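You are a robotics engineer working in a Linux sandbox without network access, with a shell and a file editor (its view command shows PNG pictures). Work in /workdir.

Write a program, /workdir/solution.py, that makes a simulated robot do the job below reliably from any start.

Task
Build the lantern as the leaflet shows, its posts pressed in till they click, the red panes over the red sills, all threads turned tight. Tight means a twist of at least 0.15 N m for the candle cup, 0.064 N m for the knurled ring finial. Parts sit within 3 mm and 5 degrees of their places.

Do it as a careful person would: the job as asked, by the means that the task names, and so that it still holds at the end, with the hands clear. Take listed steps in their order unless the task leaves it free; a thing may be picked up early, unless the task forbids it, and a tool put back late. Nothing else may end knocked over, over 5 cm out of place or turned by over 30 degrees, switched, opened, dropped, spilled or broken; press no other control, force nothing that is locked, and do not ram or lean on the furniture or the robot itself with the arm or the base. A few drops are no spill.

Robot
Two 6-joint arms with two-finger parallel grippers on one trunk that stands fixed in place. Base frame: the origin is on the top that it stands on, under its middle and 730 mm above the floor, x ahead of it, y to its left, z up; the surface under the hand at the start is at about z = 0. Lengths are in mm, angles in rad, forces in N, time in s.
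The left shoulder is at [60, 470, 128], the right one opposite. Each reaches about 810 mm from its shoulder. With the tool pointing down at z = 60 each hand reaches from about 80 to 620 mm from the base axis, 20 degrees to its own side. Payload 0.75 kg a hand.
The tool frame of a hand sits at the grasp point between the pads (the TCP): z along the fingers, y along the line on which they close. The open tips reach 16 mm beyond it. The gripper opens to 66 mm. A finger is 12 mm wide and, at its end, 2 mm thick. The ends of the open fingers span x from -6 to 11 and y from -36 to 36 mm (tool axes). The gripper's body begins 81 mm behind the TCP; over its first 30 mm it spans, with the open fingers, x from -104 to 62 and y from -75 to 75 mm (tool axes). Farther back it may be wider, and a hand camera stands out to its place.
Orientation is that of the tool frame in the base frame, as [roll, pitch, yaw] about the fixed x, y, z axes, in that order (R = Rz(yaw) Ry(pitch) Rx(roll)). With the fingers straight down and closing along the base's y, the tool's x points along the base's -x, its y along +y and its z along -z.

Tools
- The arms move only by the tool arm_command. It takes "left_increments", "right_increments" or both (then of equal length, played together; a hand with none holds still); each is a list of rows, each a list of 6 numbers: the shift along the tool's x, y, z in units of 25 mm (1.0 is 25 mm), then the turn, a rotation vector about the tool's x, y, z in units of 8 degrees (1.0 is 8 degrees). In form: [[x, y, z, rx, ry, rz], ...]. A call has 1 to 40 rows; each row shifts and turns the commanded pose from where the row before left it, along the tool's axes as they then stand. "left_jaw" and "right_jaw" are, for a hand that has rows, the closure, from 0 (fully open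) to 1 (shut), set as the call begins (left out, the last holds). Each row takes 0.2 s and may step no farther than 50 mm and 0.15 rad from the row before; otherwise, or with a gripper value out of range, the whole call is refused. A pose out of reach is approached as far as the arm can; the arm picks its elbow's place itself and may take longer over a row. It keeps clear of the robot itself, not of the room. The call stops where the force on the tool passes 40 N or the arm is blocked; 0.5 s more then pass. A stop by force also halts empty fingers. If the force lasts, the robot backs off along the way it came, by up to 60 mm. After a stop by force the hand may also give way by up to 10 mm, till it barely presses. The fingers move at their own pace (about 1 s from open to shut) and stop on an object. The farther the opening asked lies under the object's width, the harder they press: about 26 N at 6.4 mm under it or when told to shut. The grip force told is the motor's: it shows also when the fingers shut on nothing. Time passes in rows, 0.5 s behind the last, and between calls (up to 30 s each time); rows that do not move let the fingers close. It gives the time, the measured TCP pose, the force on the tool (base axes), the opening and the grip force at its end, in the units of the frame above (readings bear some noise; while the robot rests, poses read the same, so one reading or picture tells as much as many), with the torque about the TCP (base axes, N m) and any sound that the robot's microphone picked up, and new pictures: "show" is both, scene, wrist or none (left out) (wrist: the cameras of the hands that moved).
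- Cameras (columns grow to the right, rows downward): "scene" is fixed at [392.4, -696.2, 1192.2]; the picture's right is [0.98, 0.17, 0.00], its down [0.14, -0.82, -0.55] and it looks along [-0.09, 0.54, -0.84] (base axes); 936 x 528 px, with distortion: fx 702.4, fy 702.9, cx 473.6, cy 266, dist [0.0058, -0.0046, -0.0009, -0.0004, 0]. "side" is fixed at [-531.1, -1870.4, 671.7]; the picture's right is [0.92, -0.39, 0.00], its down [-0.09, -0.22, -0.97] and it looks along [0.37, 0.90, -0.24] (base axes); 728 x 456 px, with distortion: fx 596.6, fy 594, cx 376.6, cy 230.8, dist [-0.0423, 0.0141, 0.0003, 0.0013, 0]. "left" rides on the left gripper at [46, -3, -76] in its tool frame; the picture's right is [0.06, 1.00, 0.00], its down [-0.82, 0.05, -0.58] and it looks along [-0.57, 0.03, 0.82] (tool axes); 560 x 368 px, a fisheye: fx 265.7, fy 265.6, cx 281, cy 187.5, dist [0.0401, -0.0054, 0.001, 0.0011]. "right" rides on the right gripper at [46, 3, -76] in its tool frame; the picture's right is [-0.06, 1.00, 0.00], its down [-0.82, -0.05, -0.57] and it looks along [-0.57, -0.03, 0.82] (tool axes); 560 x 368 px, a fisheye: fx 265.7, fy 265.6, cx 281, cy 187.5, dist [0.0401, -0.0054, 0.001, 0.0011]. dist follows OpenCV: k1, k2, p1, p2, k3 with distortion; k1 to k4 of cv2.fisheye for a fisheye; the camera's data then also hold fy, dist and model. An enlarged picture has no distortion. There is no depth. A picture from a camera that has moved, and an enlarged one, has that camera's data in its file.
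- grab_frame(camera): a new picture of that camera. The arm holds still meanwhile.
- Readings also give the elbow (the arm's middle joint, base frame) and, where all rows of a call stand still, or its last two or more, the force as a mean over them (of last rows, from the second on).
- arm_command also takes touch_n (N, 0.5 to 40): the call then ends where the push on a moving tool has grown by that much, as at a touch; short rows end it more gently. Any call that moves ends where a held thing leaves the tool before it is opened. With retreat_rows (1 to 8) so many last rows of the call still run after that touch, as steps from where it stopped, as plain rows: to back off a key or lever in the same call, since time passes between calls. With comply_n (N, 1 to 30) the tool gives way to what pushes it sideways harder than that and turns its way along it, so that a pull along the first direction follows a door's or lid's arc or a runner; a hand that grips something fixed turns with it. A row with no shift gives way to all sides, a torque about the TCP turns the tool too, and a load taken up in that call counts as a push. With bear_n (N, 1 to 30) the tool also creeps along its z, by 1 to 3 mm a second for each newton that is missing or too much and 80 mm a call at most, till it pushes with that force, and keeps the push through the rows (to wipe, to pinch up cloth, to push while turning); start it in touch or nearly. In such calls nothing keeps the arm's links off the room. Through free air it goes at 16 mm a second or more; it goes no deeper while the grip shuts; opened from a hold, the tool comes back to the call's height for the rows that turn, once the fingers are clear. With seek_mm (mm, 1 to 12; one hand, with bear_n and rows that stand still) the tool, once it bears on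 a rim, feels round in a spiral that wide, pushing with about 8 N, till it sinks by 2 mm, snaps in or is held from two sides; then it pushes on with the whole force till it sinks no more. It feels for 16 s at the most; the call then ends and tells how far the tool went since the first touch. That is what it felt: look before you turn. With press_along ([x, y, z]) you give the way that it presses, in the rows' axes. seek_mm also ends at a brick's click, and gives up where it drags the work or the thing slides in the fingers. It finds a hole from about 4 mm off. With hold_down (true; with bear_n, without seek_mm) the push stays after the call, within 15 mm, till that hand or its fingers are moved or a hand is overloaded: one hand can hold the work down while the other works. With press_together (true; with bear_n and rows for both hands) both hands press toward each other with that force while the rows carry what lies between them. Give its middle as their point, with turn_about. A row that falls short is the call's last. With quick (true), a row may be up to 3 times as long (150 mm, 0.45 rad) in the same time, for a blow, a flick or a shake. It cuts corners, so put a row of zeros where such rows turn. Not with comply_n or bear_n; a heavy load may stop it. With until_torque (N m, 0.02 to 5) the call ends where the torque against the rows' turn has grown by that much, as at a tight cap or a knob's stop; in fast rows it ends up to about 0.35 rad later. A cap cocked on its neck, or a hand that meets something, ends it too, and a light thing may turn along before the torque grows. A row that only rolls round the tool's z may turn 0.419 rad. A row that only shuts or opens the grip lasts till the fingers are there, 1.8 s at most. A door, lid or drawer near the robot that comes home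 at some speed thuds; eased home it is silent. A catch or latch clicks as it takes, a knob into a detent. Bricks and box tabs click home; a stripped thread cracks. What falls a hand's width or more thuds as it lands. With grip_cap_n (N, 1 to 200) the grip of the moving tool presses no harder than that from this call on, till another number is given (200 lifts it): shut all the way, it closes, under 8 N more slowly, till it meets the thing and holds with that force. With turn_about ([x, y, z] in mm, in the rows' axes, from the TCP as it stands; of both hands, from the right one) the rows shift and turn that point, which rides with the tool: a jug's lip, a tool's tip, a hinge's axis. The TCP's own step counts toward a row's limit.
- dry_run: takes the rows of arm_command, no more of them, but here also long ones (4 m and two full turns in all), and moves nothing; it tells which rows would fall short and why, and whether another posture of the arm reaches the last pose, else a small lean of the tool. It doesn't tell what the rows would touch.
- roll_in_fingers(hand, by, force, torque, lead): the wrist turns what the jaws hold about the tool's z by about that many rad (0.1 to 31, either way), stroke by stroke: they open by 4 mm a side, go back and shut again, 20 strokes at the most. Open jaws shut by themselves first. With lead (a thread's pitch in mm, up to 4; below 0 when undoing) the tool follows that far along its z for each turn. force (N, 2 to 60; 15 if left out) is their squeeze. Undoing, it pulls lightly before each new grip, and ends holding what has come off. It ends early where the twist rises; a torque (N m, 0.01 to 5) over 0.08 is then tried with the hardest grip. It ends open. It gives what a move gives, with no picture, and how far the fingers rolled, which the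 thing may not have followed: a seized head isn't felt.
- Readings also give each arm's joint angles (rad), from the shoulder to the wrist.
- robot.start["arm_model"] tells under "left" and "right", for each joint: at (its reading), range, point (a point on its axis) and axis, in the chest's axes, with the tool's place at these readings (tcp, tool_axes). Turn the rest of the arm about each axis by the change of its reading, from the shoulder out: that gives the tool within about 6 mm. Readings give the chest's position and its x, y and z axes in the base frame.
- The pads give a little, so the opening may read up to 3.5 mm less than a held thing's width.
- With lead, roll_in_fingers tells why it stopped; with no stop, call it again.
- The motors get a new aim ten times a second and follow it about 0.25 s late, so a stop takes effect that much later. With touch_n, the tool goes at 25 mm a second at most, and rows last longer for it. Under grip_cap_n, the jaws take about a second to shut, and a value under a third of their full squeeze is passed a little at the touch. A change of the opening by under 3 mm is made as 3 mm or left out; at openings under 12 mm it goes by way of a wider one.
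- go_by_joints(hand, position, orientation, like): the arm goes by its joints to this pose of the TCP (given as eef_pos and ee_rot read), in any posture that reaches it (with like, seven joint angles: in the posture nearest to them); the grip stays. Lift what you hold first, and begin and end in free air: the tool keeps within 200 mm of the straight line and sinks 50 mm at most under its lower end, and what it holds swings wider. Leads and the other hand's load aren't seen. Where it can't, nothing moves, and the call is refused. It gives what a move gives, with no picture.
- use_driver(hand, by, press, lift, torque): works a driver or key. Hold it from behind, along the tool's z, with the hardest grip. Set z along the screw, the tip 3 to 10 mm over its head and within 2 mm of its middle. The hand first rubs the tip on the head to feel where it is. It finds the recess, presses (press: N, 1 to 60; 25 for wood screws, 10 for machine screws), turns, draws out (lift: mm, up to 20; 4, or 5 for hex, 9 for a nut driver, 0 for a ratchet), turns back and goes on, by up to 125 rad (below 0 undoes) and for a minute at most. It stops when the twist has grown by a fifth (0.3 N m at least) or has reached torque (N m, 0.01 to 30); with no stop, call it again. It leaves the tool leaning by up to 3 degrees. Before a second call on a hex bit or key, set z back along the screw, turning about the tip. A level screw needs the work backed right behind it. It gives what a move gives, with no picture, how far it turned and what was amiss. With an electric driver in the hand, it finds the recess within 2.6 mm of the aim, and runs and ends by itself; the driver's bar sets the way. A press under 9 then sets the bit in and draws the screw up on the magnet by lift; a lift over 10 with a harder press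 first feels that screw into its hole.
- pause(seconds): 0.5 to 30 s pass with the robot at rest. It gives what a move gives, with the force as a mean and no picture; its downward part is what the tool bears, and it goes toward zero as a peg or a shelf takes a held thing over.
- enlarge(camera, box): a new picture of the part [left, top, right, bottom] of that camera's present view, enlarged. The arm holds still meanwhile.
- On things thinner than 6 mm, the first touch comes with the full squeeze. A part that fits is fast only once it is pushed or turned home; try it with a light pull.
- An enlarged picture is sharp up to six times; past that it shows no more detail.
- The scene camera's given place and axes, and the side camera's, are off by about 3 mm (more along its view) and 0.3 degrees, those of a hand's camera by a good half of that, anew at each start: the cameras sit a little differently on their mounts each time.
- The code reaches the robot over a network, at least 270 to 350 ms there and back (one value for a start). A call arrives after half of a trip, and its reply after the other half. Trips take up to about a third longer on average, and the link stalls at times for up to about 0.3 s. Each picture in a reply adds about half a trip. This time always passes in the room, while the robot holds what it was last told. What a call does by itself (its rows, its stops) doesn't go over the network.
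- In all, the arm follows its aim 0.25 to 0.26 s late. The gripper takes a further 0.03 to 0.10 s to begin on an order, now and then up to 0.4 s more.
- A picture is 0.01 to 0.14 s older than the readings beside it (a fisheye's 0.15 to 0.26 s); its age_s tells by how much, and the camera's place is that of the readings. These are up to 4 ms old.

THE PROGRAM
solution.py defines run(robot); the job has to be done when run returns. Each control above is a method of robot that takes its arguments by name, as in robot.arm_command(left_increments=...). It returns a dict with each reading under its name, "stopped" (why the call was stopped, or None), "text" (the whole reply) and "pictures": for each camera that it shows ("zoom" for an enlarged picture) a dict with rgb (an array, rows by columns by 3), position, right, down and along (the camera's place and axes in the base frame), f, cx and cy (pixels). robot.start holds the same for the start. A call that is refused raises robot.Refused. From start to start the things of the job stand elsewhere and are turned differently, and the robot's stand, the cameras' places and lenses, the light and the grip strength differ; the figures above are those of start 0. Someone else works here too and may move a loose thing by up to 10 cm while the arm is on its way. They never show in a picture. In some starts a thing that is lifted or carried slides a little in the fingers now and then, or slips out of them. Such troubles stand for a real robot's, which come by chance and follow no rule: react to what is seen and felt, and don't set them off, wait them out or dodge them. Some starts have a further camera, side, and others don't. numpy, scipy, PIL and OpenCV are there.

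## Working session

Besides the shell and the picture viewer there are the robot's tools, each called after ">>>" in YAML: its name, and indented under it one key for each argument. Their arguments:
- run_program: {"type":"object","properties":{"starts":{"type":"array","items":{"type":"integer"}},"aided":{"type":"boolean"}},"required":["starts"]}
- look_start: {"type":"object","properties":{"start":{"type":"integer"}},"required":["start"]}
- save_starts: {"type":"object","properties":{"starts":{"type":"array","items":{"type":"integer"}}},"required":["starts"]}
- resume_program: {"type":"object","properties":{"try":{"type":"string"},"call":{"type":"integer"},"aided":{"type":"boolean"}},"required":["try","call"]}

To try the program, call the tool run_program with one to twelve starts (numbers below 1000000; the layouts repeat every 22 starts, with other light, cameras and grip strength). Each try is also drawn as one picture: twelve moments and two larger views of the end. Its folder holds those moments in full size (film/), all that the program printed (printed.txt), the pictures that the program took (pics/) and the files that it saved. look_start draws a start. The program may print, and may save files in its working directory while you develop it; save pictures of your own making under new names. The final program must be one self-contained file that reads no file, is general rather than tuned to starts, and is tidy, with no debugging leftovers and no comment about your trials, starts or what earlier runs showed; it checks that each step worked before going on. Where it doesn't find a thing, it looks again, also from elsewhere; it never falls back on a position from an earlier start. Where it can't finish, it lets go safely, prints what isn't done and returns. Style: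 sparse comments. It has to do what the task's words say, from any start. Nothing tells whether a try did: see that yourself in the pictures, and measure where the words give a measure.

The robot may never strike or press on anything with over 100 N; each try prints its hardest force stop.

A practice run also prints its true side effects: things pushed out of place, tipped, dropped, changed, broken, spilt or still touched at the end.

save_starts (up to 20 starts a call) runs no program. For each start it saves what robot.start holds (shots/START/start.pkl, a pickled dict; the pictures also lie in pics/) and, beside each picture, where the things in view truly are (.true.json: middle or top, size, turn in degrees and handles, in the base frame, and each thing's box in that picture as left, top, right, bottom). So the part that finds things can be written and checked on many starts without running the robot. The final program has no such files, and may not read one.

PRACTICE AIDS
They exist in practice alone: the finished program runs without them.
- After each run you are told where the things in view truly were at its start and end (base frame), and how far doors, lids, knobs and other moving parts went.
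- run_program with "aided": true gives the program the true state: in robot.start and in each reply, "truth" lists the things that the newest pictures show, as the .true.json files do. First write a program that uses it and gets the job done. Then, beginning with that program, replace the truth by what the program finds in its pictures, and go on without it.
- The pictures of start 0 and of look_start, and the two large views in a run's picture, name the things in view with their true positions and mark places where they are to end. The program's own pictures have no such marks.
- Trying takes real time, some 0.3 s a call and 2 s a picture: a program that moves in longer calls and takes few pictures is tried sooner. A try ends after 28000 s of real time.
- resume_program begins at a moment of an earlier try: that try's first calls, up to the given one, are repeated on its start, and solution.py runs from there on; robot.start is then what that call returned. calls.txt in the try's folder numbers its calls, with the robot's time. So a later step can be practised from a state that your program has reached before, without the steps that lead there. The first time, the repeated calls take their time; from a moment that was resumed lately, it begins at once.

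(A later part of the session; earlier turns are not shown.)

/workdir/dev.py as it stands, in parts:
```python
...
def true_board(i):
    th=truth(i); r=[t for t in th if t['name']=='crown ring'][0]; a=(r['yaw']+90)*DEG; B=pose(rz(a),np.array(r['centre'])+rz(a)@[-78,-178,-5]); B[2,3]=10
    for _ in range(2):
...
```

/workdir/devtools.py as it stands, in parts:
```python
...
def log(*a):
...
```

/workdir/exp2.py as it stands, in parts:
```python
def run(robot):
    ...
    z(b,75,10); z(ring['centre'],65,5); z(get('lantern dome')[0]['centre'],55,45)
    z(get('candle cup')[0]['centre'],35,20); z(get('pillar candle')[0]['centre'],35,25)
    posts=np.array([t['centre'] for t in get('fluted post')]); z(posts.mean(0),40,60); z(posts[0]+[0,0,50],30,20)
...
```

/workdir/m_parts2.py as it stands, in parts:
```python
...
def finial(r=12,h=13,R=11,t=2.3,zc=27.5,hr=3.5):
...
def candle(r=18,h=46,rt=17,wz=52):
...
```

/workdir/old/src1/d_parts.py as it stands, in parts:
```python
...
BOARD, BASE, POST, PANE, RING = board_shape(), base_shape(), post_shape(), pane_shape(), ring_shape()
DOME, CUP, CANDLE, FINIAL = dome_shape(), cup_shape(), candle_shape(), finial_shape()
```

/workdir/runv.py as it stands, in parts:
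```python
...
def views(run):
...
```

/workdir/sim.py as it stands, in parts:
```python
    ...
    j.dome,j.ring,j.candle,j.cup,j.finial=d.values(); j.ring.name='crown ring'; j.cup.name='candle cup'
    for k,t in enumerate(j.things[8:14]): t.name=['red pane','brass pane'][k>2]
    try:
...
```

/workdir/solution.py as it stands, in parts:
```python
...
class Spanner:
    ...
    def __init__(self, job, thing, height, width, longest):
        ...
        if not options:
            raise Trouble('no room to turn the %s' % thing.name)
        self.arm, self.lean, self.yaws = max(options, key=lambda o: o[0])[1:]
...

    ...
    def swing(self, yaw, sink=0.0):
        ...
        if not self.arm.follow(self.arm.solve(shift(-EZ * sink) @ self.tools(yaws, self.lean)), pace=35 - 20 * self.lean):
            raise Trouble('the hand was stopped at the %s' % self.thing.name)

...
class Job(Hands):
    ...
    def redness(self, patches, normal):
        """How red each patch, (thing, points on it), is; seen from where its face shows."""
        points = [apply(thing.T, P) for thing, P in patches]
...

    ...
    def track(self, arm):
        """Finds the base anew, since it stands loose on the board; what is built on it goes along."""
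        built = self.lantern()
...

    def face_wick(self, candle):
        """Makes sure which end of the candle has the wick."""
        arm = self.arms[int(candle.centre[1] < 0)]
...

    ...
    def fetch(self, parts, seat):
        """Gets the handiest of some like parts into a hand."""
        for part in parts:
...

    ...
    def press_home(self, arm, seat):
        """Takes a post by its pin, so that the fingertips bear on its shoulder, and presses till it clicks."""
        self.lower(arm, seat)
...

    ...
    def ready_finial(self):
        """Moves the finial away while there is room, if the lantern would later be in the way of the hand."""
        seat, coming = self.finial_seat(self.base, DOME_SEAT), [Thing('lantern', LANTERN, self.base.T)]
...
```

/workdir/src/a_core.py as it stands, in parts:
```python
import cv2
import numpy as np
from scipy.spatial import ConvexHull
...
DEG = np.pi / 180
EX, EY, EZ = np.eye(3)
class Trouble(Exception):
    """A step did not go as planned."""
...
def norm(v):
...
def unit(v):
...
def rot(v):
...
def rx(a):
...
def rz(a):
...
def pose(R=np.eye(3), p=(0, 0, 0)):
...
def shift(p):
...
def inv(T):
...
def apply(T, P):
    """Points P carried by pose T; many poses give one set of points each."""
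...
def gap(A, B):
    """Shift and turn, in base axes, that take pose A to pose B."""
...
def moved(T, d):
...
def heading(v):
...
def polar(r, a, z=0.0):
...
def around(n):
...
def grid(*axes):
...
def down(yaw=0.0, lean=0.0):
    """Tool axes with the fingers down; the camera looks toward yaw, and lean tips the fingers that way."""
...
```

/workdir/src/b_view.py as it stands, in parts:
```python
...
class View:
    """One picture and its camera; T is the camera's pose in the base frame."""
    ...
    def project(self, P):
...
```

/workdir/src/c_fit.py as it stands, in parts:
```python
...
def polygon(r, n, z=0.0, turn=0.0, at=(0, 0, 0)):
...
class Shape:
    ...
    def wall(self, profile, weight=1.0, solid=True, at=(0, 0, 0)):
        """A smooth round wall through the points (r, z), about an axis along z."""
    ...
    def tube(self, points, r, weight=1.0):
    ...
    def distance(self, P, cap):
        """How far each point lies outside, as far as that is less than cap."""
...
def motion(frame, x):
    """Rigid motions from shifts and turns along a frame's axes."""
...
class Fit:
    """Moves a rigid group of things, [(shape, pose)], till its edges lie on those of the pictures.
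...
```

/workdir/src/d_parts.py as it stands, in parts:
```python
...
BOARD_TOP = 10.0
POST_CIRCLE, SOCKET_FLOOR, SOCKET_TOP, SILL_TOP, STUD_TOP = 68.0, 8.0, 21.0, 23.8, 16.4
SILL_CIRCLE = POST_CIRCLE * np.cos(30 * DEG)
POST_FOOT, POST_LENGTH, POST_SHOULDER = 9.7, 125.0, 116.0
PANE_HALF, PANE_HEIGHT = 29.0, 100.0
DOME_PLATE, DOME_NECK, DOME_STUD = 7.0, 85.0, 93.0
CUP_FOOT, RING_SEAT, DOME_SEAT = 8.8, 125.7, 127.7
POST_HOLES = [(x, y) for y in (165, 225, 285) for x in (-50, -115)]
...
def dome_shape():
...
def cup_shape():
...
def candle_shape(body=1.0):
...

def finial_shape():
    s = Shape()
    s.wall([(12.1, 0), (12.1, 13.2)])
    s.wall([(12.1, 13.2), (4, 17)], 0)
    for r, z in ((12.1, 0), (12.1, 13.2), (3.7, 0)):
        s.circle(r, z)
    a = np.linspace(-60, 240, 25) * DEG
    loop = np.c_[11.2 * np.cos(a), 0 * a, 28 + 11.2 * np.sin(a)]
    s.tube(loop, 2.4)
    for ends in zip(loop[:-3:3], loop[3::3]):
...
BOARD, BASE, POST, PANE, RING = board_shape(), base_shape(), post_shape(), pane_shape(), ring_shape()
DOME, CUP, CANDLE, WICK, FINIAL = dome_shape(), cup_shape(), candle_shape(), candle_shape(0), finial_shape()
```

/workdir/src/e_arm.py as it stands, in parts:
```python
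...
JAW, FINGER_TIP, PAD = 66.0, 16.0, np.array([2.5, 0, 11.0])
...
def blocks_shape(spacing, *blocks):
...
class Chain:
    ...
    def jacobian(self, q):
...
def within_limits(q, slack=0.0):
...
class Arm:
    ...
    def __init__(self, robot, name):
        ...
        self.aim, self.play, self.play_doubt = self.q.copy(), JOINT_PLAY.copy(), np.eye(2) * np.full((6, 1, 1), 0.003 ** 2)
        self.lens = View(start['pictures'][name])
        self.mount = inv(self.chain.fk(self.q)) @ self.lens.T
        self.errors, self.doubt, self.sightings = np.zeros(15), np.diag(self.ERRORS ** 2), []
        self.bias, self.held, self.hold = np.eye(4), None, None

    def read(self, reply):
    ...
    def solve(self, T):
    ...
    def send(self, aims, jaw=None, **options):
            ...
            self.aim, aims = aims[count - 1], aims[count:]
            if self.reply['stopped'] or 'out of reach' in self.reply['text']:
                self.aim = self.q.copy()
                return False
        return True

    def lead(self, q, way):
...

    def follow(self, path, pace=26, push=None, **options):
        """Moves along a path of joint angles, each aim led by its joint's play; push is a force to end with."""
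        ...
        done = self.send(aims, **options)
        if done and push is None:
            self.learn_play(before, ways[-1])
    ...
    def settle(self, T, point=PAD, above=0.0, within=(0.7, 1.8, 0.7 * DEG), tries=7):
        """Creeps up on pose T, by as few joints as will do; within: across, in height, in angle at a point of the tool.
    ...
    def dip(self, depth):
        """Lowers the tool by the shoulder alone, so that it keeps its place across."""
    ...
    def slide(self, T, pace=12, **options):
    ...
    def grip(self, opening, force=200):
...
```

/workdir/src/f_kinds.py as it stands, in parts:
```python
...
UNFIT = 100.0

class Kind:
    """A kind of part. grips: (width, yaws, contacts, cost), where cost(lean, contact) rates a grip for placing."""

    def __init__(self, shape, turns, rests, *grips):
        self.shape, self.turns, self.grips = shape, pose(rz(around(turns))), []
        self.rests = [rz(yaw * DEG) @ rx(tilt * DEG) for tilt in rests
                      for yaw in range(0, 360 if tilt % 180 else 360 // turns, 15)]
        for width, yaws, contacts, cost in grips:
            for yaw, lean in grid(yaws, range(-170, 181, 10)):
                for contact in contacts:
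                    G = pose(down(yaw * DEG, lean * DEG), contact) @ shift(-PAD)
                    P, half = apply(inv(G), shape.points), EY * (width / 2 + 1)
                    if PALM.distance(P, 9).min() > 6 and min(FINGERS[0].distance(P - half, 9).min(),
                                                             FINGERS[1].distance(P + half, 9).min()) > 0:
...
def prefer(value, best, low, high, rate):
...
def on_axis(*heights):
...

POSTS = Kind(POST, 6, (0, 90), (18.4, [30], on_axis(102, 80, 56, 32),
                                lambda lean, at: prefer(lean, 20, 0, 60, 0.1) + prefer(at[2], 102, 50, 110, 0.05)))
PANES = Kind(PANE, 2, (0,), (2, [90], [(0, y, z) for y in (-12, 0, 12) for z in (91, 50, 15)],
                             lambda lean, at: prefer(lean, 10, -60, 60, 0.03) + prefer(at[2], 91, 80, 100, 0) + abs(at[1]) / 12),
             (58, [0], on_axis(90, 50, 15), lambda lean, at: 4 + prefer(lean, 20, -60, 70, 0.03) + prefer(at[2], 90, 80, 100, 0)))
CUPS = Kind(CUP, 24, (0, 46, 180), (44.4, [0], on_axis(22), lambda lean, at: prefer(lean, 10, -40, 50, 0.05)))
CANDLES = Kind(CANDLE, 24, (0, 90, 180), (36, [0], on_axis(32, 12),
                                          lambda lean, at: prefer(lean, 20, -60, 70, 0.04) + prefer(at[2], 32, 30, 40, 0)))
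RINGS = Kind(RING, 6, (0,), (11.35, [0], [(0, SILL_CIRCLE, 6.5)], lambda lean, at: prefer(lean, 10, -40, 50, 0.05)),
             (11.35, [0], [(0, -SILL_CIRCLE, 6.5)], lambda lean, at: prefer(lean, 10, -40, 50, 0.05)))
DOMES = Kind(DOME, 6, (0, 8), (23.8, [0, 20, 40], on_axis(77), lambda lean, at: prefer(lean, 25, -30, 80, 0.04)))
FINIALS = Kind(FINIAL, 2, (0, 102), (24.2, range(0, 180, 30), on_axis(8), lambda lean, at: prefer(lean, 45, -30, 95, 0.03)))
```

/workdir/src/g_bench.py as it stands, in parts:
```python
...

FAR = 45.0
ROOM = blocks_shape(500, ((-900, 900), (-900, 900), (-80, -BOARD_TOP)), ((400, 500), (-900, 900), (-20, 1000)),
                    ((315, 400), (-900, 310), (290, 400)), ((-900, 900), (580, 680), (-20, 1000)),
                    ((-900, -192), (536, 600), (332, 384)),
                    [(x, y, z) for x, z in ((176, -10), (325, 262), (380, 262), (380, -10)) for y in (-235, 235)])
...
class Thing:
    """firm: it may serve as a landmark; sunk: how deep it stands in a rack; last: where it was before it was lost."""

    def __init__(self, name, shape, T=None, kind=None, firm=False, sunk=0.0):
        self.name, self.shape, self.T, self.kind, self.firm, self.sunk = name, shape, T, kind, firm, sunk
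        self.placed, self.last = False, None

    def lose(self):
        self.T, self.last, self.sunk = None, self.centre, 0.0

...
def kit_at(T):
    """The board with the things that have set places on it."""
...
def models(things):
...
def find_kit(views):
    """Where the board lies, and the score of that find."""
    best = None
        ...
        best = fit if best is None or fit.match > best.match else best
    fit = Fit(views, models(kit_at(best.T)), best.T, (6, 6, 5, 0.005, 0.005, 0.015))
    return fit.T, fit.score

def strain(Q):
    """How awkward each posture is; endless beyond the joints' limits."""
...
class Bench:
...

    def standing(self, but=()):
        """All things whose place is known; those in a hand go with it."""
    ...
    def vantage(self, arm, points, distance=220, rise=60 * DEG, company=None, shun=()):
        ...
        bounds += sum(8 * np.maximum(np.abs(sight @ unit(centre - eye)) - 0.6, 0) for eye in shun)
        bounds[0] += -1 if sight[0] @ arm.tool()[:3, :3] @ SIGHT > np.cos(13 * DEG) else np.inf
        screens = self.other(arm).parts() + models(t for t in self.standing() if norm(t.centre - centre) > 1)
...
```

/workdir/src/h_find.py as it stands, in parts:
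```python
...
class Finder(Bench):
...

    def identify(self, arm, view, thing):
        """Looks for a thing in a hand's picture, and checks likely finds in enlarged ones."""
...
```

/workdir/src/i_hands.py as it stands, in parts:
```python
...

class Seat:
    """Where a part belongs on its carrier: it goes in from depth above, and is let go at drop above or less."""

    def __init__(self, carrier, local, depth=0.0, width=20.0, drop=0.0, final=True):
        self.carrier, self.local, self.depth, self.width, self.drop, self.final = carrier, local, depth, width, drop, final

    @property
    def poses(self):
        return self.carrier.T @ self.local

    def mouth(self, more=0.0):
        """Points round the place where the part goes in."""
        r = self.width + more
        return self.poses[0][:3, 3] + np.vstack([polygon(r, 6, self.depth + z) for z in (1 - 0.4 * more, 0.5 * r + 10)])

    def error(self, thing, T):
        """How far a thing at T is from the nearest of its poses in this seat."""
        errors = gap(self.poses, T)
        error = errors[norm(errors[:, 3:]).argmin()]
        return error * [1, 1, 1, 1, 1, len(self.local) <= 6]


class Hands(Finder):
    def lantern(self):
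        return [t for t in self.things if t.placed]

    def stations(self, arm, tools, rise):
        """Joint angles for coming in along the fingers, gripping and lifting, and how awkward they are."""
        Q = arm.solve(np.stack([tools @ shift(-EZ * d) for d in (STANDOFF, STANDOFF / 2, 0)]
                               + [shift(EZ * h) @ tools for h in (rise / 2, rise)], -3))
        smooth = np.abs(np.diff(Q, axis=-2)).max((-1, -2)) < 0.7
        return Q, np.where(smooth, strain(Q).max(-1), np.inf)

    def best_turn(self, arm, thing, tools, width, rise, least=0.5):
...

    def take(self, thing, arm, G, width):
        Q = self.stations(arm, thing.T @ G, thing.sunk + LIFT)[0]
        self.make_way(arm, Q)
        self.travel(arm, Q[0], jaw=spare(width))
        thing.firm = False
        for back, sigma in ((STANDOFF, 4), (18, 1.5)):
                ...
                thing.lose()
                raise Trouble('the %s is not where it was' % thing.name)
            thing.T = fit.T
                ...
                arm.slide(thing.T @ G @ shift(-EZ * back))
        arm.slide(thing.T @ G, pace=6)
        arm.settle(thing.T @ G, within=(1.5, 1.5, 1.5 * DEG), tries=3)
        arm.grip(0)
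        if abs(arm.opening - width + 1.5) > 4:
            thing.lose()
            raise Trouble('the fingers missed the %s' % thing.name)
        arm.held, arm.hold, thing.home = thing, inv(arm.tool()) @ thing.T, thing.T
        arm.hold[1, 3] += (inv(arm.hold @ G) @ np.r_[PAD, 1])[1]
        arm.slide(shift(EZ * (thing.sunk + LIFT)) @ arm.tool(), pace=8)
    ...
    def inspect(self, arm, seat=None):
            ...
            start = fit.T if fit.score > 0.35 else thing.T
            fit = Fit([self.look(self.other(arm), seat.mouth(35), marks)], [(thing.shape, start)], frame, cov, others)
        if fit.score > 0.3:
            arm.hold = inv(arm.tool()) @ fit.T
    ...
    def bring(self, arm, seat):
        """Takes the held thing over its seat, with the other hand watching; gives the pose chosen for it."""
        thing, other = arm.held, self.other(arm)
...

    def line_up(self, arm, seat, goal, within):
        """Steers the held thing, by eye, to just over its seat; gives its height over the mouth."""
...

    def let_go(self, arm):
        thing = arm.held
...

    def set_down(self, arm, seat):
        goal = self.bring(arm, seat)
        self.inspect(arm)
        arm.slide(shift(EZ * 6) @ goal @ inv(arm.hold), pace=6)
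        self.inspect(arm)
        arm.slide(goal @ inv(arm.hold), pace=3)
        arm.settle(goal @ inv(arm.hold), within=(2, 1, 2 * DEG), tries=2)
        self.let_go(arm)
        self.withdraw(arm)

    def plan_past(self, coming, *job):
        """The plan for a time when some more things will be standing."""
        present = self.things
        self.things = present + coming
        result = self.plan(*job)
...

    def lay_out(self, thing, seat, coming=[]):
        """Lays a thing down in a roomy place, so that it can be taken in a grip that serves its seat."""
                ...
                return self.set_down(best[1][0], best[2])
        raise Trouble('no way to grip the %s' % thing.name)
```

```bash
cd /workdir && python - <<'E'
def sub(p,*pairs):
    s=open(p).read()
    for a,b in pairs:
        assert s.count(a)==1,(p,a,s.count(a)); s=s.replace(a,b)
    open(p,'w').write(s)
open('ed.py','w').write('''def sub(p,*pairs):
    s=open(p).read()
    for a,b in pairs:
        assert s.count(a)==1,(p,a,s.count(a)); s=s.replace(a,b)
    open(p,'w').write(s)
def between(p,a,b,new):
    s=open(p).read(); i=s.index(a); j=s.index(b,i) if b else len(s); open(p,'w').write(s[:i]+new+s[j:])
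''')
from ed import *
sub('src/d_parts.py',("21.0, 23.8, 16.4","21.0, 24.0, 16.4"),("= 9.7, 125.0","= 10.0, 125.0"),("8.8, 125.7, 127.7","8.8, 126.0, 128.0"),
 ("""    s.wall([(12.1, 0), (12.1, 13.2)])
    s.wall([(12.1, 13.2), (4, 17)], 0)
    for r, z in ((12.1, 0), (12.1, 13.2), (3.7, 0)):""","""    s.wall([(12.1, 0), (12.1, 13)])
    s.wall([(12.1, 13), (4, 16)], 0)
    for r, z in ((12.1, 0), (12.1, 13), (3.8, 0)):"""),("np.c_[11.2 * np.cos(a), 0 * a, 28 + 11.2 * np.sin(a)]","np.c_[11.8 * np.cos(a), 0 * a, 27.9 + 11.8 * np.sin(a)]"))
sub('src/e_arm.py',("""        self.errors, self.doubt, self.sightings = np.zeros(15), np.diag(self.ERRORS ** 2), []
        self.bias, self.held, self.hold = np.eye(4), None, None
""","""        self.held, self.hold, self.least_opening = None, None, 0.0
        self.forget()

    def forget(self):
        self.errors, self.doubt, self.sightings, self.bias = np.zeros(15), np.diag(self.ERRORS ** 2), [], np.eye(4)
"""),
("""            if self.reply['stopped'] or 'out of reach' in self.reply['text']:
                self.aim = self.q.copy()
                return False
        return True
""","""            stopped = self.reply['stopped'] or 'out of reach' in self.reply['text']
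            if stopped:
                self.aim = self.q.copy()
            if self.held and self.opening < self.least_opening:
                raise Trouble('the %s slipped' % self.held.name)
            if stopped:
                return False
        return True
"""),
("def follow(self, path, pace=26, push=None, **options):","def follow(self, path, pace=26, push=None, free=True, **options):"),
("if done and push is None:","if done and free and push is None:"))
sub('src/f_kinds.py',("""FINIALS = Kind(FINIAL, 2, (0, 102), (24.2, range(0, 180, 30), on_axis(8), lambda lean, at: prefer(lean, 45, -30, 95, 0.03)))""",
"""FINIALS = Kind(FINIAL, 2, (0, 102), (24.2, range(0, 180, 30), on_axis(8), lambda lean, at: prefer(lean, 45, -30, 95, 0.03)),
               (28.4, [90], [(0, y, 28) for y in (-2, 2)], lambda lean, at: UNFIT))"""))
sub('src/g_bench.py',('''    """firm: it may serve as a landmark; sunk: how deep it stands in a rack; last: where it was before it was lost."""''',
'''    """firm: it may serve as a landmark; sunk: how deep it stands in a rack; last: where it was lost; home: where it was taken."""'''),
("self.placed, self.last = False, None","self.placed, self.last, self.home = False, None, None"),
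("self.T, self.last, self.sunk = None, self.centre, 0.0","self.T, self.last, self.firm = None, self.centre, False"),
("""        bounds[0] += -1 if""","""        if any(t.T is None for t in self.things):
            bounds[arm.tool(Q)[:, 2, 3] < UNSEEN_HEIGHT] = np.inf
        bounds[0] += -1 if"""),("FAR = 45.0","FAR, UNSEEN_HEIGHT = 45.0, 135.0"))
between('src/h_find.py','    def identify(',None,'''    def hunches(self, arm, view, thing):
        """Likely finds of a thing in a hand's picture that also stand up in enlarged ones."""
        tried, found = [], []
        for guess in self.guesses(view, thing):
            at = apply(guess.T, thing.shape.middle)
            if guess.proof > 0.33 and len(tried) < 2 and all(norm(at - p) > 20 for p in tried):
                tried.append(at)
                fit = self.closer(arm, thing, guess.T)
                if fit and fit.proof > 0.42:
                    found.append((thing, fit))
        return found

    def confirm(self, arm, thing, hunch):
        """Accepts a find if it is borne out from another side."""
        corners = apply(hunch.T, thing.shape.corners)
        if any(t.kind and norm(t.centre - corners.mean(0)) < 25 for t in self.standing()):
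            return
        self.vantage(arm, corners, 240, 55 * DEG, shun=[hunch.views[0].T[:3, 3]])
        self.look(arm)
        fit = self.closer(arm, thing, hunch.T)
        if fit and fit.proof > max(0.42, 1.02 - hunch.proof):
            thing.T, thing.sunk = fit.T, 0.0

    def search(self, things, near=None):
        """Looks over the table from one place after another till these things are found."""
        lookouts = LOOKOUTS if near is None else np.vstack([near * [1, 1, 0], LOOKOUTS[np.argsort(norm(LOOKOUTS - near))]])
        for rise in (75 * DEG, 50 * DEG):
            for at in lookouts:
                missing = [thing for thing in things if thing.T is None]
                if not missing:
                    return
                arm = self.free_arm(at)
                with suppress(Trouble):
                    self.vantage(arm, polygon(60, 8, 20, at=at), 290, rise)
                    view = self.look(arm)
                    hunches = [hunch for thing in missing for hunch in self.hunches(arm, view, thing)]
                    for thing, hunch in sorted(hunches, key=lambda h: -h[1].proof):
                        if thing.T is None:
                            self.confirm(arm, thing, hunch)
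''')
sub('src/a_core.py',("import cv2\n","from contextlib import suppress\n\nimport cv2\n"))
sub('src/g_bench.py',("""    def standing(self, but=()):""","""    def free_arm(self, at):
        \"\"\"The arm to look at a place with.\"\"\"
        arm = self.arms[int(at[1] < 0)]
        return self.other(arm) if arm.held else arm

    def standing(self, but=()):"""))
p='src/i_hands.py'
between(p,'class Seat:','class Hands','''class Seat:
    """Where a part belongs on its carrier, in any of some poses.

    Coming down, the part meets it at height depth, is caught below height entry, and is let go at height drop or lower."""

    def __init__(self, carrier, local, depth=0.0, entry=0.0, width=20.0, within=1.0, drop=0.0):
        self.carrier, self.local, self.width, self.within = carrier, local, width, within
        self.depth, self.entry, self.drop = depth, entry, drop
        self.final, self.part = carrier.placed, None

    @property
    def poses(self):
        return self.carrier.T @ self.local

    def mouth(self, more=0.0):
        """Points round the place where the part goes in."""
        r = self.width + more
        return self.poses[0][:3, 3] + np.vstack([polygon(r, 6, self.depth + z) for z in (1 - 0.4 * more, 0.5 * r + 10)])

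    def error(self, T):
        """How far pose T is from the nearest of the seat's; a round part may be turned any way."""
        errors = gap(self.poses, T)
        return errors[norm(errors[:, 3:]).argmin()] * [1, 1, 1, 1, 1, len(self.local) <= 6]

    def nearest(self, T):
        return moved(T, -self.error(T))

    def has_caught(self, T):
        error = self.error(T)
        return error[2] < self.entry and norm(error[:2]) < 4


''')
sub(p,("""        arm.held, arm.hold, thing.home = thing, inv(arm.tool()) @ thing.T, thing.T
""","""        board = self.things[0]
        thing.home = Seat(board, inv(board.T) @ thing.T @ thing.kind.turns, thing.sunk, thing.sunk - 3, 30)
        arm.held, arm.hold, arm.least_opening = thing, inv(arm.tool()) @ thing.T, max(arm.opening - 5, 0.3)
"""),
("if abs(arm.opening - width + 1.5) > 4:","if abs(arm.opening - width + 1.5) > 4 or arm.opening < 0.3:"),
("""            fit = Fit([self.look(self.other(arm), seat.mouth(35), marks)], [(thing.shape, start)], frame, cov, others)
""","""            view = self.look(self.other(arm), seat.mouth(35), marks)
            fit = Fit([view], [(thing.shape, start)], frame, cov, others)
            if view.score < 0.4:
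                raise Trouble('the place for the %s is not where it was' % thing.name)
"""),
('''with the other hand watching; gives the pose chosen for it."""''','''with the other hand watching; gives the pose chosen for it."""'''))
between(p,'    def line_up(','    def let_go','''    def line_up(self, arm, seat, point):
        """Steers the held thing, by eye, to just over a point that is given from its seat."""
        for attempt in range(5):
            T, before = self.inspect(arm, seat), arm.q
            error, J = seat.error(T) - np.r_[point, 0, 0, 0], arm.chain.jacobian(arm.q)[:, 1]
            aside = error[:2] - J[:2] / J[2] * error[2]
            ready = norm(aside) < seat.within and 1 < error[2] < 8 and norm(error[3:]) < 1.2 * DEG
            if ready or attempt == 4 or seat.has_caught(T):
                return
            if error[2] > 10 or error[2] < 0.5:
                arm.slide(shift(EZ * (5 - error[2]) - np.r_[error[:2], 0] * (error[2] > 0.5)) @ arm.tool(), pace=6)
            goal = shift(point) @ seat.nearest(T) @ inv(arm.hold)
            arm.settle(goal, arm.hold[:3, 3], above=4, within=(0.6 * seat.within, 1.8, 0.7 * DEG))
            if arm.q is before:
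                return

    def insert(self, arm, seat):
        """Starts the held thing into its seat; where it sticks, it is raised and tried a little to one side."""
        self.bring(arm, seat)
        point = EZ * seat.depth
        for attempt in range(6):
            self.line_up(arm, seat, point)
            T = arm.tool() @ arm.hold
            for push in range(2):
                if not seat.has_caught(T):
                    arm.dip(seat.error(T)[2] - seat.entry + (1 if push else 3))
                    T = self.inspect(arm, seat)
            if seat.has_caught(T):
                return
            height = seat.error(T)[2]
            point = polar(min(0.5 * attempt, 1.2), 2.4 * attempt, height if seat.entry < height < seat.depth else seat.depth)
        raise Trouble('the %s does not go in' % arm.held.name)

    def lower(self, arm, seat):
        """Guides a thing that has entered its seat down, as far as the fingers have room."""
        for stretch in range(5):
            T = arm.tool() @ arm.hold
            height = seat.error(T)[2]
            heights = np.linspace(height, 0.5, 30)
            tools = shift(EZ * heights[:, None]) @ seat.nearest(T) @ inv(arm.hold)
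            room = self.clearance(arm, arm.solve(tools), spare(arm.opening), laden=False)
            last = np.flatnonzero(np.cumprod((room > 2.5) | (heights >= min(seat.drop, height)) | (not seat.drop)))[-1]
            if height - heights[last] < 1.5:
                return
            arm.slide(tools[min(last, np.argmin(np.abs(height - 50 - heights)))], pace=5, free=False)
            if height - heights[last] < 50:
                return
            self.inspect(arm, seat)

''')
between(p,'    def set_down(','    def plan_past','''    def set_down(self, arm, seat):
        if seat.depth:
            self.insert(arm, seat)
            self.lower(arm, seat)
        else:
            goal = self.bring(arm, seat)
            for height, pace in ((6, 6), (0, 3)):
                self.inspect(arm)
                arm.slide(shift(EZ * height) @ goal @ inv(arm.hold), pace)
            arm.settle(goal @ inv(arm.hold), within=(2, 1, 2 * DEG), tries=2)
        self.let_go(arm)
        self.withdraw(arm)

''')
between(p,'    def lay_out(',None,'''    def roomy_spots(self, thing, coming=()):
        spots = grid(np.arange(120, 500, 30), np.arange(-420, 450, 30), [30])
        solids = [(shape, T) for shape, T in self.screens([thing]) + models(coming) if shape not in (ROOM, BOARD)]
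        room = np.min([shape.distance(apply(inv(T), spots), 200) for shape, T in solids], 0)
        rim = polygon(norm(thing.shape.high - thing.shape.middle) + 10, 8)
        level = np.ptp([self.ground(spots + step) for step in rim], axis=0) == 0
        return spots[np.argsort(norm(spots - [200, 0, 0]) / 8 - np.minimum(room, 110) * level)[:4]]

    def stop_at(self, thing, at, ways):
        board = self.things[0]
        return Seat(board, inv(board.T) @ np.array([self.lying_way(thing, R, at, self.ground(at)) for R in ways]))

    def lay_out(self, thing, seat, coming=()):
        """Lays a thing down in a roomy place, so that it can be taken in a grip that serves its seat."""
        T, best = thing.T, (UNFIT, None, None)
        for at in self.roomy_spots(thing, coming):
            for R in thing.kind.lies:
                stop = self.stop_at(thing, at, [R])
                thing.T = stop.poses[0]
                later, choice = self.plan_past(coming, thing, seat, best[0])
                thing.T = T
                if choice:
                    first, choice = self.plan(thing, stop, best[0] - later)
                    best = (first + later, choice, stop) if choice else best
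            if best[1]:
                self.take(thing, *best[1])
                return self.set_down(best[1][0], best[2])
        raise Trouble('no way to grip the %s' % thing.name)

    def put_aside(self, arm):
        """Puts the held thing back where it came from, or else on any free spot."""
        thing = arm.held
        for stop in [thing.home] + [self.stop_at(thing, at, thing.kind.lies) for at in self.roomy_spots(thing)]:
            with suppress(Trouble):
                return self.set_down(arm, stop)
            self.free(arm)
            if not arm.held:
                return

    def free(self, arm):
        """After a mishap: finds out whether the hand still holds its part, and backs an empty one away."""
        if arm.held:
            arm.least_opening = 0.0
            arm.grip(0)
            arm.least_opening = max(arm.opening - 5, 0.3)
            if arm.opening < 0.3:
                self.let_go(arm).lose()
        if not arm.held and (arm.opening < JAW - 1 or self.clearance(arm, arm.q)[0] < 12):
            arm.grip(spare(arm.opening))
            with suppress(Trouble):
                self.withdraw(arm)
''')
sub(p,("self.things = present + coming","self.things = [*present, *coming]"))
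between('src/f_kinds.py','class Kind:','        for width, yaws','''class Kind:
    """A kind of part: the tilts at which it may be laid down, and others at which it may be found.

    grips: (width, yaws, contacts, cost), where cost(lean, contact) rates a grip for placing."""

    def __init__(self, shape, turns, safe, likely, *grips, axis=EX):
        def ways(tilts, step):
            return [rz(yaw * DEG) @ rot(axis * tilt * DEG) for tilt in tilts
                    for yaw in range(0, 360 if tilt % 180 else 360 // turns, step)]

        self.shape, self.turns, self.grips = shape, pose(rz(around(turns))), []
        self.lies, self.rests = ways(safe, 45), ways(safe + likely, 15)
''')
sub('src/f_kinds.py',("POST, 6, (0, 90), (18.4, [30], on_axis(102, 80, 56, 32),\n                                lambda","POST, 6, [90], [0, 75, 105], (18.4, [30], on_axis(102, 80, 56, 32),\n             lambda"),
("PANE, 2, (0,),","PANE, 2, [90], [0, 75],"),("prefer(at[2], 90, 80, 100, 0)))","prefer(at[2], 90, 80, 100, 0)), axis=EY)"),
("CUP, 24, (0, 46, 180),","CUP, 24, [0], [46, 180],"),("CANDLE, 24, (0, 90, 180),","CANDLE, 24, [0, 90], [180],"),("RING, 6, (0,),","RING, 6, [0], [],"),
("DOME, 6, (0, 8),","DOME, 6, [0], [8],"),("FINIAL, 2, (0, 102),","FINIAL, 2, [0, 104], [],"))
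E
cat > src/j_job.py <<'E'


# ---------------------------------------------------------------- threads

PITCH = 1.0 / (2 * np.pi)  # mm per rad


class Spanner:
    """Screws a round part down with the fingers, stroke by stroke."""

    def __init__(self, job, seat, height, width):
        self.job, self.seat, self.thing, self.height, self.width = job, seat, seat.part, height, width
        options = []
        for arm in job.arms:
            yaws = heading(self.thing.centre - arm.chain.shoulder) + np.linspace(2.4, -2.4, 49)
            for lean in np.arange(0, 61, 10) * DEG:
                Q, before = (arm.solve(self.tools(yaws, lean) @ shift(-EZ * back)) for back in (0, 25))
                fine = (strain(Q) < 5) & within_limits(before)
                fine &= job.clearance(arm, Q, spare(width), [self.thing], []) > 1.5
                runs = np.split(np.arange(len(yaws)), np.flatnonzero(np.diff(fine)) + 1)
                options += [(np.ptp(yaws[r]) - 1.5 * lean, arm, lean, yaws[r]) for r in runs if fine[r[0]] and len(r) > 6]
        if not options:
            raise Trouble('no room to turn the %s' % self.thing.name)
        self.arm, self.lean, yaws = max(options, key=lambda o: o[0])[1:]
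        self.yaws, self.yaw = np.linspace(yaws[0], yaws[-1], round(np.ptp(yaws) / 0.28) + 1), yaws[0]
        job.make_way(self.arm, self.arm.solve(self.tools(self.yaws, self.lean)))
        job.travel(self.arm, self.arm.solve(self.tools(self.yaw, self.lean) @ shift(-EZ * 25)), jaw=spare(width))
        self.measure(2)
        self.arm.slide(self.tools(self.yaw, self.lean), pace=8)

    def tools(self, yaws, lean):
        return pose(down(yaws, lean), apply(self.thing.T, EZ * self.height)) @ shift(-PAD * [0.6, 1, 1])

    def measure(self, sigma=1.0):
        """How high the part stands over its seat."""
        job, T = self.job, self.thing.T
        view = job.look(self.arm, marks=job.lantern())
        fit = Fit([view], [(KNURL if self.thing.shape is FINIAL else self.thing.shape, T)], shift(self.thing.centre),
                  [0.7 * sigma, 0.7 * sigma, sigma, 0.01, 0.01, 0.01], models(job.lantern()))
        if view.score < 0.4 or fit.score < 0.35:
            raise Trouble('the %s is not where it was' % self.thing.name)
        self.thing.T = fit.T
        return self.seat.error(fit.T)[2]

    def grasp(self, squeeze):
        self.arm.settle(self.tools(self.yaw, self.lean), within=(1, 1.5, 1.5 * DEG), tries=3)
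        self.arm.grip(0, squeeze)

    def swing(self, yaw, sink=0.0):
        yaws = np.linspace(self.yaw, yaw, int(abs(yaw - self.yaw) / 0.08) + 2)[1:]
        path, self.yaw = self.arm.solve(shift(-EZ * sink) @ self.tools(yaws, self.lean)), yaw
        if not self.arm.follow(path, 38 - 10 * self.lean * bool(sink), free=not sink):
            raise Trouble('the hand was stopped at the %s' % self.thing.name)

    def turn(self, station):
        """Turns the part on to a station of the stroke; gives the twist that the wrist then feels."""
        self.swing(self.yaws[station], 2.5)
        if self.arm.opening < self.width - 4:
            raise Trouble('the fingers slid off the %s' % self.thing.name)
        return self.arm.reply[self.arm.name + '_torque'][2]

    def feel(self):
        return np.mean([self.job.robot.pause(seconds=0.5)[self.arm.name + '_torque'][2] for _ in range(3)])

    def rewind(self):
        self.arm.grip(spare(self.width))
        self.swing(self.yaws[0])

    def tighten(self, twist):
        """Turns till the twist stands this far above that of the free-running thread, or the fingers only slip."""
        stations, lead = range(1, len(self.yaws)), PITCH * np.ptp(self.yaws)
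        self.grasp(10)
        running = np.array([self.turn(station) for station in stations])
        running = np.polyval(np.polyfit(stations, running, 2 * bool(self.lean)), stations)
        heights, tight = [], False
        while not tight:
            self.rewind()
            heights.append(self.measure())
            if len(heights) * lead > 14:
                raise Trouble('the %s does not screw down' % self.thing.name)
            earlier = heights[:-int(np.ceil(1.2 / lead))]
            if earlier and earlier[-1] - heights[-1] < 0.3 and heights[-1] < 1:
                break
            if heights[-1] > lead + 0.6:
                self.grasp(10)
                self.turn(-1)
            else:
                self.grasp(20)
                tight = any(self.turn(s) > free + twist and self.feel() > free + twist for s, free in zip(stations, running))
        self.arm.grip(spare(self.width))
        self.job.withdraw(self.arm)


# ---------------------------------------------------------------- the job

LANTERN = blocks_shape(500, np.vstack([polygon(r, 6, z) for r, z in ((89, 0), (80, 140), (50, 165), (15, 195))]))


def upright(turns, at, yaw=0.0):
    return pose(rz(yaw + around(turns)), at)


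class Job(Hands):
    def __init__(self, robot):
        super().__init__(robot)
        self.loose = [Thing(name, kind.shape, None, kind) for name, kind in (
            ('dome', DOMES), ('crown ring', RINGS), ('candle', CANDLES), ('candle cup', CUPS), ('finial', FINIALS))]
        self.dome, self.finial, self.clicked = self.loose[0], self.loose[-1], []

    def survey(self):
        """Finds the board, in the scene's picture or else in a hand's, and then the loose parts."""
        scene = View(self.robot.grab_frame(camera='scene')['pictures']['scene'])
        scene.blockers = [(s, inv(scene.T) @ T, 8) for arm in self.arms for s, T in arm.parts()]
        for source in (None, *self.arms):
            for arm in self.arms:
                arm.forget()
            T = find_kit([self.picture(source) if source else scene])
            self.things = kit_at(pose(rz(heading(T[:3, 0])), [T[0, 3], T[1, 3], BOARD_TOP])) + self.loose
            if min(self.look(arm).score for arm in self.arms) > 0.45:
                self.base = self.things[1]
                self.base.placed = True
                return self.search(self.loose)
        raise Trouble('the kit is nowhere to be seen')

    def redness(self, patches, normal, rise):
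        """How red each patch, (thing, points on it), is; seen from where its face shows."""
        points = [apply(thing.T, P) for thing, P in patches]
        readings, arm, shun = [[] for _ in patches], self.free_arm(np.mean(points, (0, 1))), []
        for attempt in range(4):
            self.vantage(arm, np.vstack(points), 280, rise, shun=shun)
            view = self.look(arm)
            shun.append(view.T[:3, 3])
            for (thing, _), P, found in zip(patches, points, readings):
                facing = np.abs(unit(P - view.T[:3, 3]) @ thing.T[:3, :3] @ normal) > 0.25
                u, v = np.rint(view.project(P[self.in_sight(view, P, [thing]) & facing])).astype(int).T
                found += list(np.log((view.rgb[v, u, 0] + 10.0) / (view.rgb[v, u, 1] + 10.0)))
            values = np.array([np.median(found) if len(found) > 5 else np.nan for found in readings])
            if np.diff(np.sort(values))[2] > 0.15 and np.isfinite(values).all():
                break
        return np.nan_to_num(values, nan=np.nanmean(values))

    def sort_panes(self):
        panes = [t for t in self.things if t.kind is PANES]
        red = self.redness([(t, grid([-2], range(-20, 21, 8), range(40, 95, 8))) for t in panes], EX, 45 * DEG)
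        for pane, rank in zip(panes, np.argsort(np.argsort(red))):
            pane.name = 'red pane' if rank > 2 else 'brass pane'

    def sort_sills(self):
        top = grid(SILL_CIRCLE + np.array([-2, 0, 2]), range(-15, 16, 5), [SILL_TOP])
        red = self.redness([(self.base, top @ rz(a + 30 * DEG).T) for a in around(6)], EZ, 55 * DEG)
        self.first_red = int(red[1::2].sum() > red[::2].sum())

    def track(self, arm):
        """Finds the base anew, since it stands loose on the board; what is built on it goes along."""
        built, shun = self.lantern(), []
        for spread in (4, 8, 40, 40):
            if shun:
                self.vantage(arm, self.base.corners, 300, 55 * DEG, shun=shun[1:])
            view = self.look(arm, marks=[t for t in self.standing(built) if t.firm])
            shun.append(view.T[:3, 3])
            sigma, others = (spread, spread, 0.5, 0.003, 0.003, spread / 130), models(self.standing(built))
            fit = Fit([view], models(built), self.base.T, sigma, others)
            if view.score > 0.45 and fit.score > 0.45 and fit.count > 80:
                level = motion(self.base.T, fit.x * [1, 1, 0, 0, 0, 1])
                for thing in built:
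                    thing.T = level @ thing.T
                return
        raise Trouble('the base is nowhere to be seen')

    def face_wick(self, candle):
        """Makes sure which end of the candle has the wick."""
        arm = self.free_arm(candle.centre)
        self.vantage(arm, candle.corners, 200, 60 * DEG)
        self.look(arm)
        view, ends = self.picture(arm, candle.centre + 1.5 * (candle.corners - candle.centre)), []
        for T in (candle.T, candle.T @ pose(rx(np.pi), 2 * CANDLE.middle)):
            T = Fit([view], [(CANDLE, T)], shift(candle.centre), (3, 3, 3, 0.06, 0.06, 0.06)).T
            wick = Fit([view], [(WICK, T)], shift(apply(T, EZ * 48)), np.repeat([0.6, 0.05], 3), search=False, reach=6)
            ends.append((wick.score if wick.count > 2 else 0.45, T))
        candle.T = max(ends, key=lambda end: end[0])[1]

    # ------------------------------------------------------------ one part

    def sight_in(self, thing, seat, shun=()):
        """Looks whether a thing stands in or near a seat, and notes its pose if so."""
        T = seat.poses[0] if thing.T is None else seat.nearest(thing.T)
        arm, corners = self.free_arm(T[:3, 3]), apply(T, thing.shape.corners)
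        self.vantage(arm, corners, 260, 45 * DEG, shun=shun)
        view = self.look(arm, np.vstack([corners, seat.mouth(35)]), seat.final and self.lantern())
        frame, others = shift(apply(T, thing.shape.middle)), models(self.standing([thing]))
        fit = Fit([view], [(thing.shape, shift(EZ * 3) @ T)], frame, (2, 2, 5, 0.04, 0.04, 0.04), others)
        if fit.score > 0.55:
            thing.T, thing.sunk = fit.T, max(seat.depth - seat.error(fit.T)[2], 0)
        return fit.score > 0.55

    def recover_part(self, part, seat):
        """Finds a lost part: it may have fallen into its seat, or back into its rack, or lie on the table."""
        for place in (seat, part.home):
            if part.last is not None and place and norm((place.poses[0][:3, 3] - part.last)[:2]) < 30:
                if self.sight_in(part, place):
                    seat.part = part if seat.has_caught(part.T) else None
                    return
        self.search([part], part.last)

    def fetch(self, parts, seat):
        """Gets the handiest of some like parts into a hand."""
        if parts[0].kind is CANDLES and (parts[0].T[2, 2] < 0.9 or parts[0].last is not None):
            self.face_wick(parts[0])
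        for attempt in range(2):
            best = UNFIT, None, None
            for part in parts:
                cost, choice = self.plan(part, seat, best[0])
                best = (cost, choice, part) if choice else best
            if best[1]:
                return self.take(best[2], *best[1])
            self.lay_out(parts[0], seat)
        raise Trouble('no way to grip the %s' % parts[0].name)

    def verify(self, arm, seat):
        """Checks that the part sits in its seat, first from where this hand's camera is."""
        part = seat.part
        view = self.look(arm, np.vstack([part.corners, seat.mouth(20)]), self.lantern())
        part.T = seat.nearest(part.T)
        fit = self.refit(part, [view], [1, 1, 4, 0.015, 0.015, 0.03])
        part.T, seen, shun = fit.T, view.score > 0.4 and fit.score > 0.55 and fit.count > 15, [view.T[:3, 3]]
        for attempt in range(3):
            error = gap(seat.nearest(part.T) @ shift(part.shape.middle), part.T @ shift(part.shape.middle))
            if seen and norm(error[:3]) < 2.3 and norm(error[3:]) < 3.5 * DEG:
                part.T, part.placed, part.firm = seat.nearest(part.T), True, True
                return
            if attempt < 2:
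                seen = self.sight_in(part, seat, shun)
                shun.append(self.free_arm(part.centre).lens.T[:3, 3])
        if part.kind not in (CUPS, FINIALS, POSTS):
            seat.part = None
        raise Trouble('the %s does not sit in its place' % part.name)

    def mount(self, name, seat, finish):
        parts = [t for t in self.things if t.name == name and not t.placed]
        for part in parts:
            if part.T is None and not seat.part:
                self.recover_part(part, seat)
        arm = None
        if not seat.part:
            parts = [part for part in parts if part.T is not None]
            if not parts:
                raise Trouble('the %s is nowhere to be seen' % name)
            if not self.holder():
                self.fetch(parts, seat)
            arm = self.holder()
            arm.heard.clear()
            self.insert(arm, seat)
            if arm.held.kind in (CUPS, FINIALS):
                arm.dip(2)
            else:
                self.lower(arm, seat)
            seat.part = self.let_go(arm)
        elif not self.sight_in(seat.part, seat) or not seat.has_caught(seat.part.T):
            seat.part.lose()
            seat.part = None
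            raise Trouble('the %s has left its place' % name)
        watcher = self.other(finish(arm, seat))
        self.verify(watcher, seat)
        with suppress(Trouble):
            self.track(watcher)

    def holder(self):
        return next((arm for arm in self.arms if arm.held), None)

    def leave(self, arm, seat):
        if arm:
            self.withdraw(arm)
        return arm

    def press_home(self, arm, seat):
        """Takes a post by its pin, so that the fingertips bear on its shoulder, and presses till it clicks."""
        post, height = seat.part, POST_SHOULDER + 8.0
        post.T = seat.nearest(post.T)
        if not arm:
            choice = self.plan(post, seat)[1]
            if not choice:
                raise Trouble('no room to press the post')
            arm = choice[0]
            self.approach(post, *choice)
        tool = arm.tool()
        R = down(heading(tool[:3, 1]) - np.pi / 2, min(np.arccos(-tool[2, 2]), 30 * DEG))
        for attempt in range(6):
            if any('snap' in a.heard for a in self.arms):
                break
            tool = pose(R, apply(seat.nearest(post.T), EZ * height)) @ shift(-PAD)
            if attempt:
                self.look(arm, marks=self.lantern())
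            arm.slide(tool, pace=8)
            arm.settle(tool, within=(1, 1, 1.5 * DEG))
            arm.grip(0)
            if 2.5 < arm.opening < 8:
                self.bear_down(arm)
            else:
                height += 2 if arm.opening > 8 else -2
            arm.grip(32)
        self.withdraw(arm)
        if not any('snap' in a.heard for a in self.arms):
            raise Trouble('the post has not clicked')
        return arm

    def bear_down(self, arm):
        start = arm.tool()[:3, 3]
        for force in range(6, 35, 4):
            if 'snap' in arm.heard or not arm.follow([arm.q], push=-EZ * force):
                break
            if norm(arm.tool()[:3, 3] - start) > 8 or arm.opening < 2:
                break
        arm.follow([arm.q], free=False)

    def screw_down(self, arm, seat):
        self.leave(arm, seat)
        height, width, twist = (22, 44.4, 0.21) if seat.part.kind is CUPS else (9, 24.2, 0.12)
        spanner = Spanner(self, seat, height, width)
        spanner.tighten(twist)
        return self.other(spanner.arm)

    # ------------------------------------------------------------ all parts

    def finial_seat(self):
        return Seat(self.base, upright(24, EZ * (DOME_SEAT + DOME_NECK)), DOME_STUD - DOME_NECK, 6.9, 14, 0.7)

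    def ready_finial(self):
        """Moves the finial away while there is room, if the lantern would later be in the way of the hand."""
        seat, coming = self.finial_seat(), [Thing('lantern', LANTERN, self.base.T)]
        if self.holder():
            self.put_aside(self.holder())
        self.search([self.finial], self.finial.last)
        if self.finial.T is not None and not self.plan_past(coming, self.finial, seat, 14)[1]:
            self.lay_out(self.finial, seat, coming)

    def steps(self):
        """The leaflet's steps: the part, its seat, and what is left to do once it is in."""
        base, left = self.base, self.arms[0].chain.shoulder
        yield 'candle cup', Seat(base, upright(24, EZ * CUP_FOOT), STUD_TOP - CUP_FOOT, 5.8, 24, 0.7), self.screw_down
        yield 'candle', Seat(base, upright(24, EZ * (CUP_FOOT + 14)), 16, 12, 24), self.leave
        for a in sorted(around(6), key=lambda a: -norm(apply(base.T, polar(POST_CIRCLE, a)) - left)):
            yield 'post', Seat(base, upright(6, polar(POST_CIRCLE, a, POST_FOOT)), SOCKET_TOP - POST_FOOT, 8.5, 12, 1.4), self.press_home
        self.persist(self.sort_sills)
        for k in sorted(range(6), key=lambda k: -abs(base.T[:3, :3] @ polar(1, (k * 60 + 30) * DEG) @ [1, 1.7, 0])):
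            a = (k * 60 + 30) * DEG
            seat = Seat(base, upright(2, polar(SILL_CIRCLE, a, SILL_TOP), a), POST_FOOT + POST_LENGTH - SILL_TOP, 98, 34, 0.8, 28)
            yield 'red pane' if k % 2 == self.first_red else 'brass pane', seat, self.leave
        yield 'crown ring', Seat(base, upright(6, EZ * RING_SEAT), 9, 5, 70), self.leave
        yield 'dome', Seat(base, upright(6, EZ * DOME_SEAT), DOME_PLATE, 3.5, 70), self.leave
        yield 'finial', self.finial_seat(), self.screw_down

    def persist(self, task, *details, tries=6):
        """Tries a task again after each mishap; a grip that has failed twice is given up."""
        for attempt in range(tries):
            try:
                if attempt:
                    self.track(self.free_arm(self.base.centre))
                    if attempt % 2 == 0 and self.holder():
                        self.put_aside(self.holder())
                return task(*details)
            except (Trouble, self.robot.Refused) as mishap:
                trouble = Trouble(mishap)
                for arm in self.arms:
                    self.free(arm)
        raise trouble

    def prepare(self):
        self.survey()
        self.persist(self.sort_panes)
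        self.persist(self.track, self.arms[1])
        with suppress(Trouble):
            self.persist(self.ready_finial, tries=3)

    def build(self):
        self.prepare()
        for step in self.steps():
            self.persist(self.mount, *step)

    def stand_back(self):
        for arm in self.arms:
            with suppress(Trouble):
                if arm.held:
                    self.put_aside(arm)
                self.park(arm)
E
python - <<'E'
from ed import *
sub('src/d_parts.py',("def finial_shape():","def finial_shape(loop_weight=1.0):"),("s.tube(loop, 2.4)","s.tube(loop, 2.4, loop_weight)"),
("DOME, CUP, CANDLE, WICK, FINIAL = dome_shape(), cup_shape(), candle_shape(), candle_shape(0), finial_shape()","DOME, CUP, CANDLE, FINIAL = dome_shape(), cup_shape(), candle_shape(), finial_shape()\nWICK, KNURL = candle_shape(0), finial_shape(0)"))
sub('src/g_bench.py',('''    """Where the board lies, and the score of that find."""''','''    """Where the board lies."""'''),
("""    fit = Fit(views, models(kit_at(best.T)), best.T, (6, 6, 5, 0.005, 0.005, 0.015))
    return fit.T, fit.score""","""    return Fit(views, models(kit_at(best.T)), best.T, (6, 6, 5, 0.005, 0.005, 0.015)).T"""))
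sub('src/i_hands.py',("""    def take(self, thing, arm, G, width):
""",'''    def approach(self, thing, arm, G, width):
        """Brings the open fingers close before a thing, measuring it on the way."""
'''),("""        arm.slide(thing.T @ G, pace=6)
""","""
    def take(self, thing, arm, G, width):
        self.approach(thing, arm, G, width)
        arm.slide(thing.T @ G, pace=6)
"""))
E
```

```text
(no output)
```

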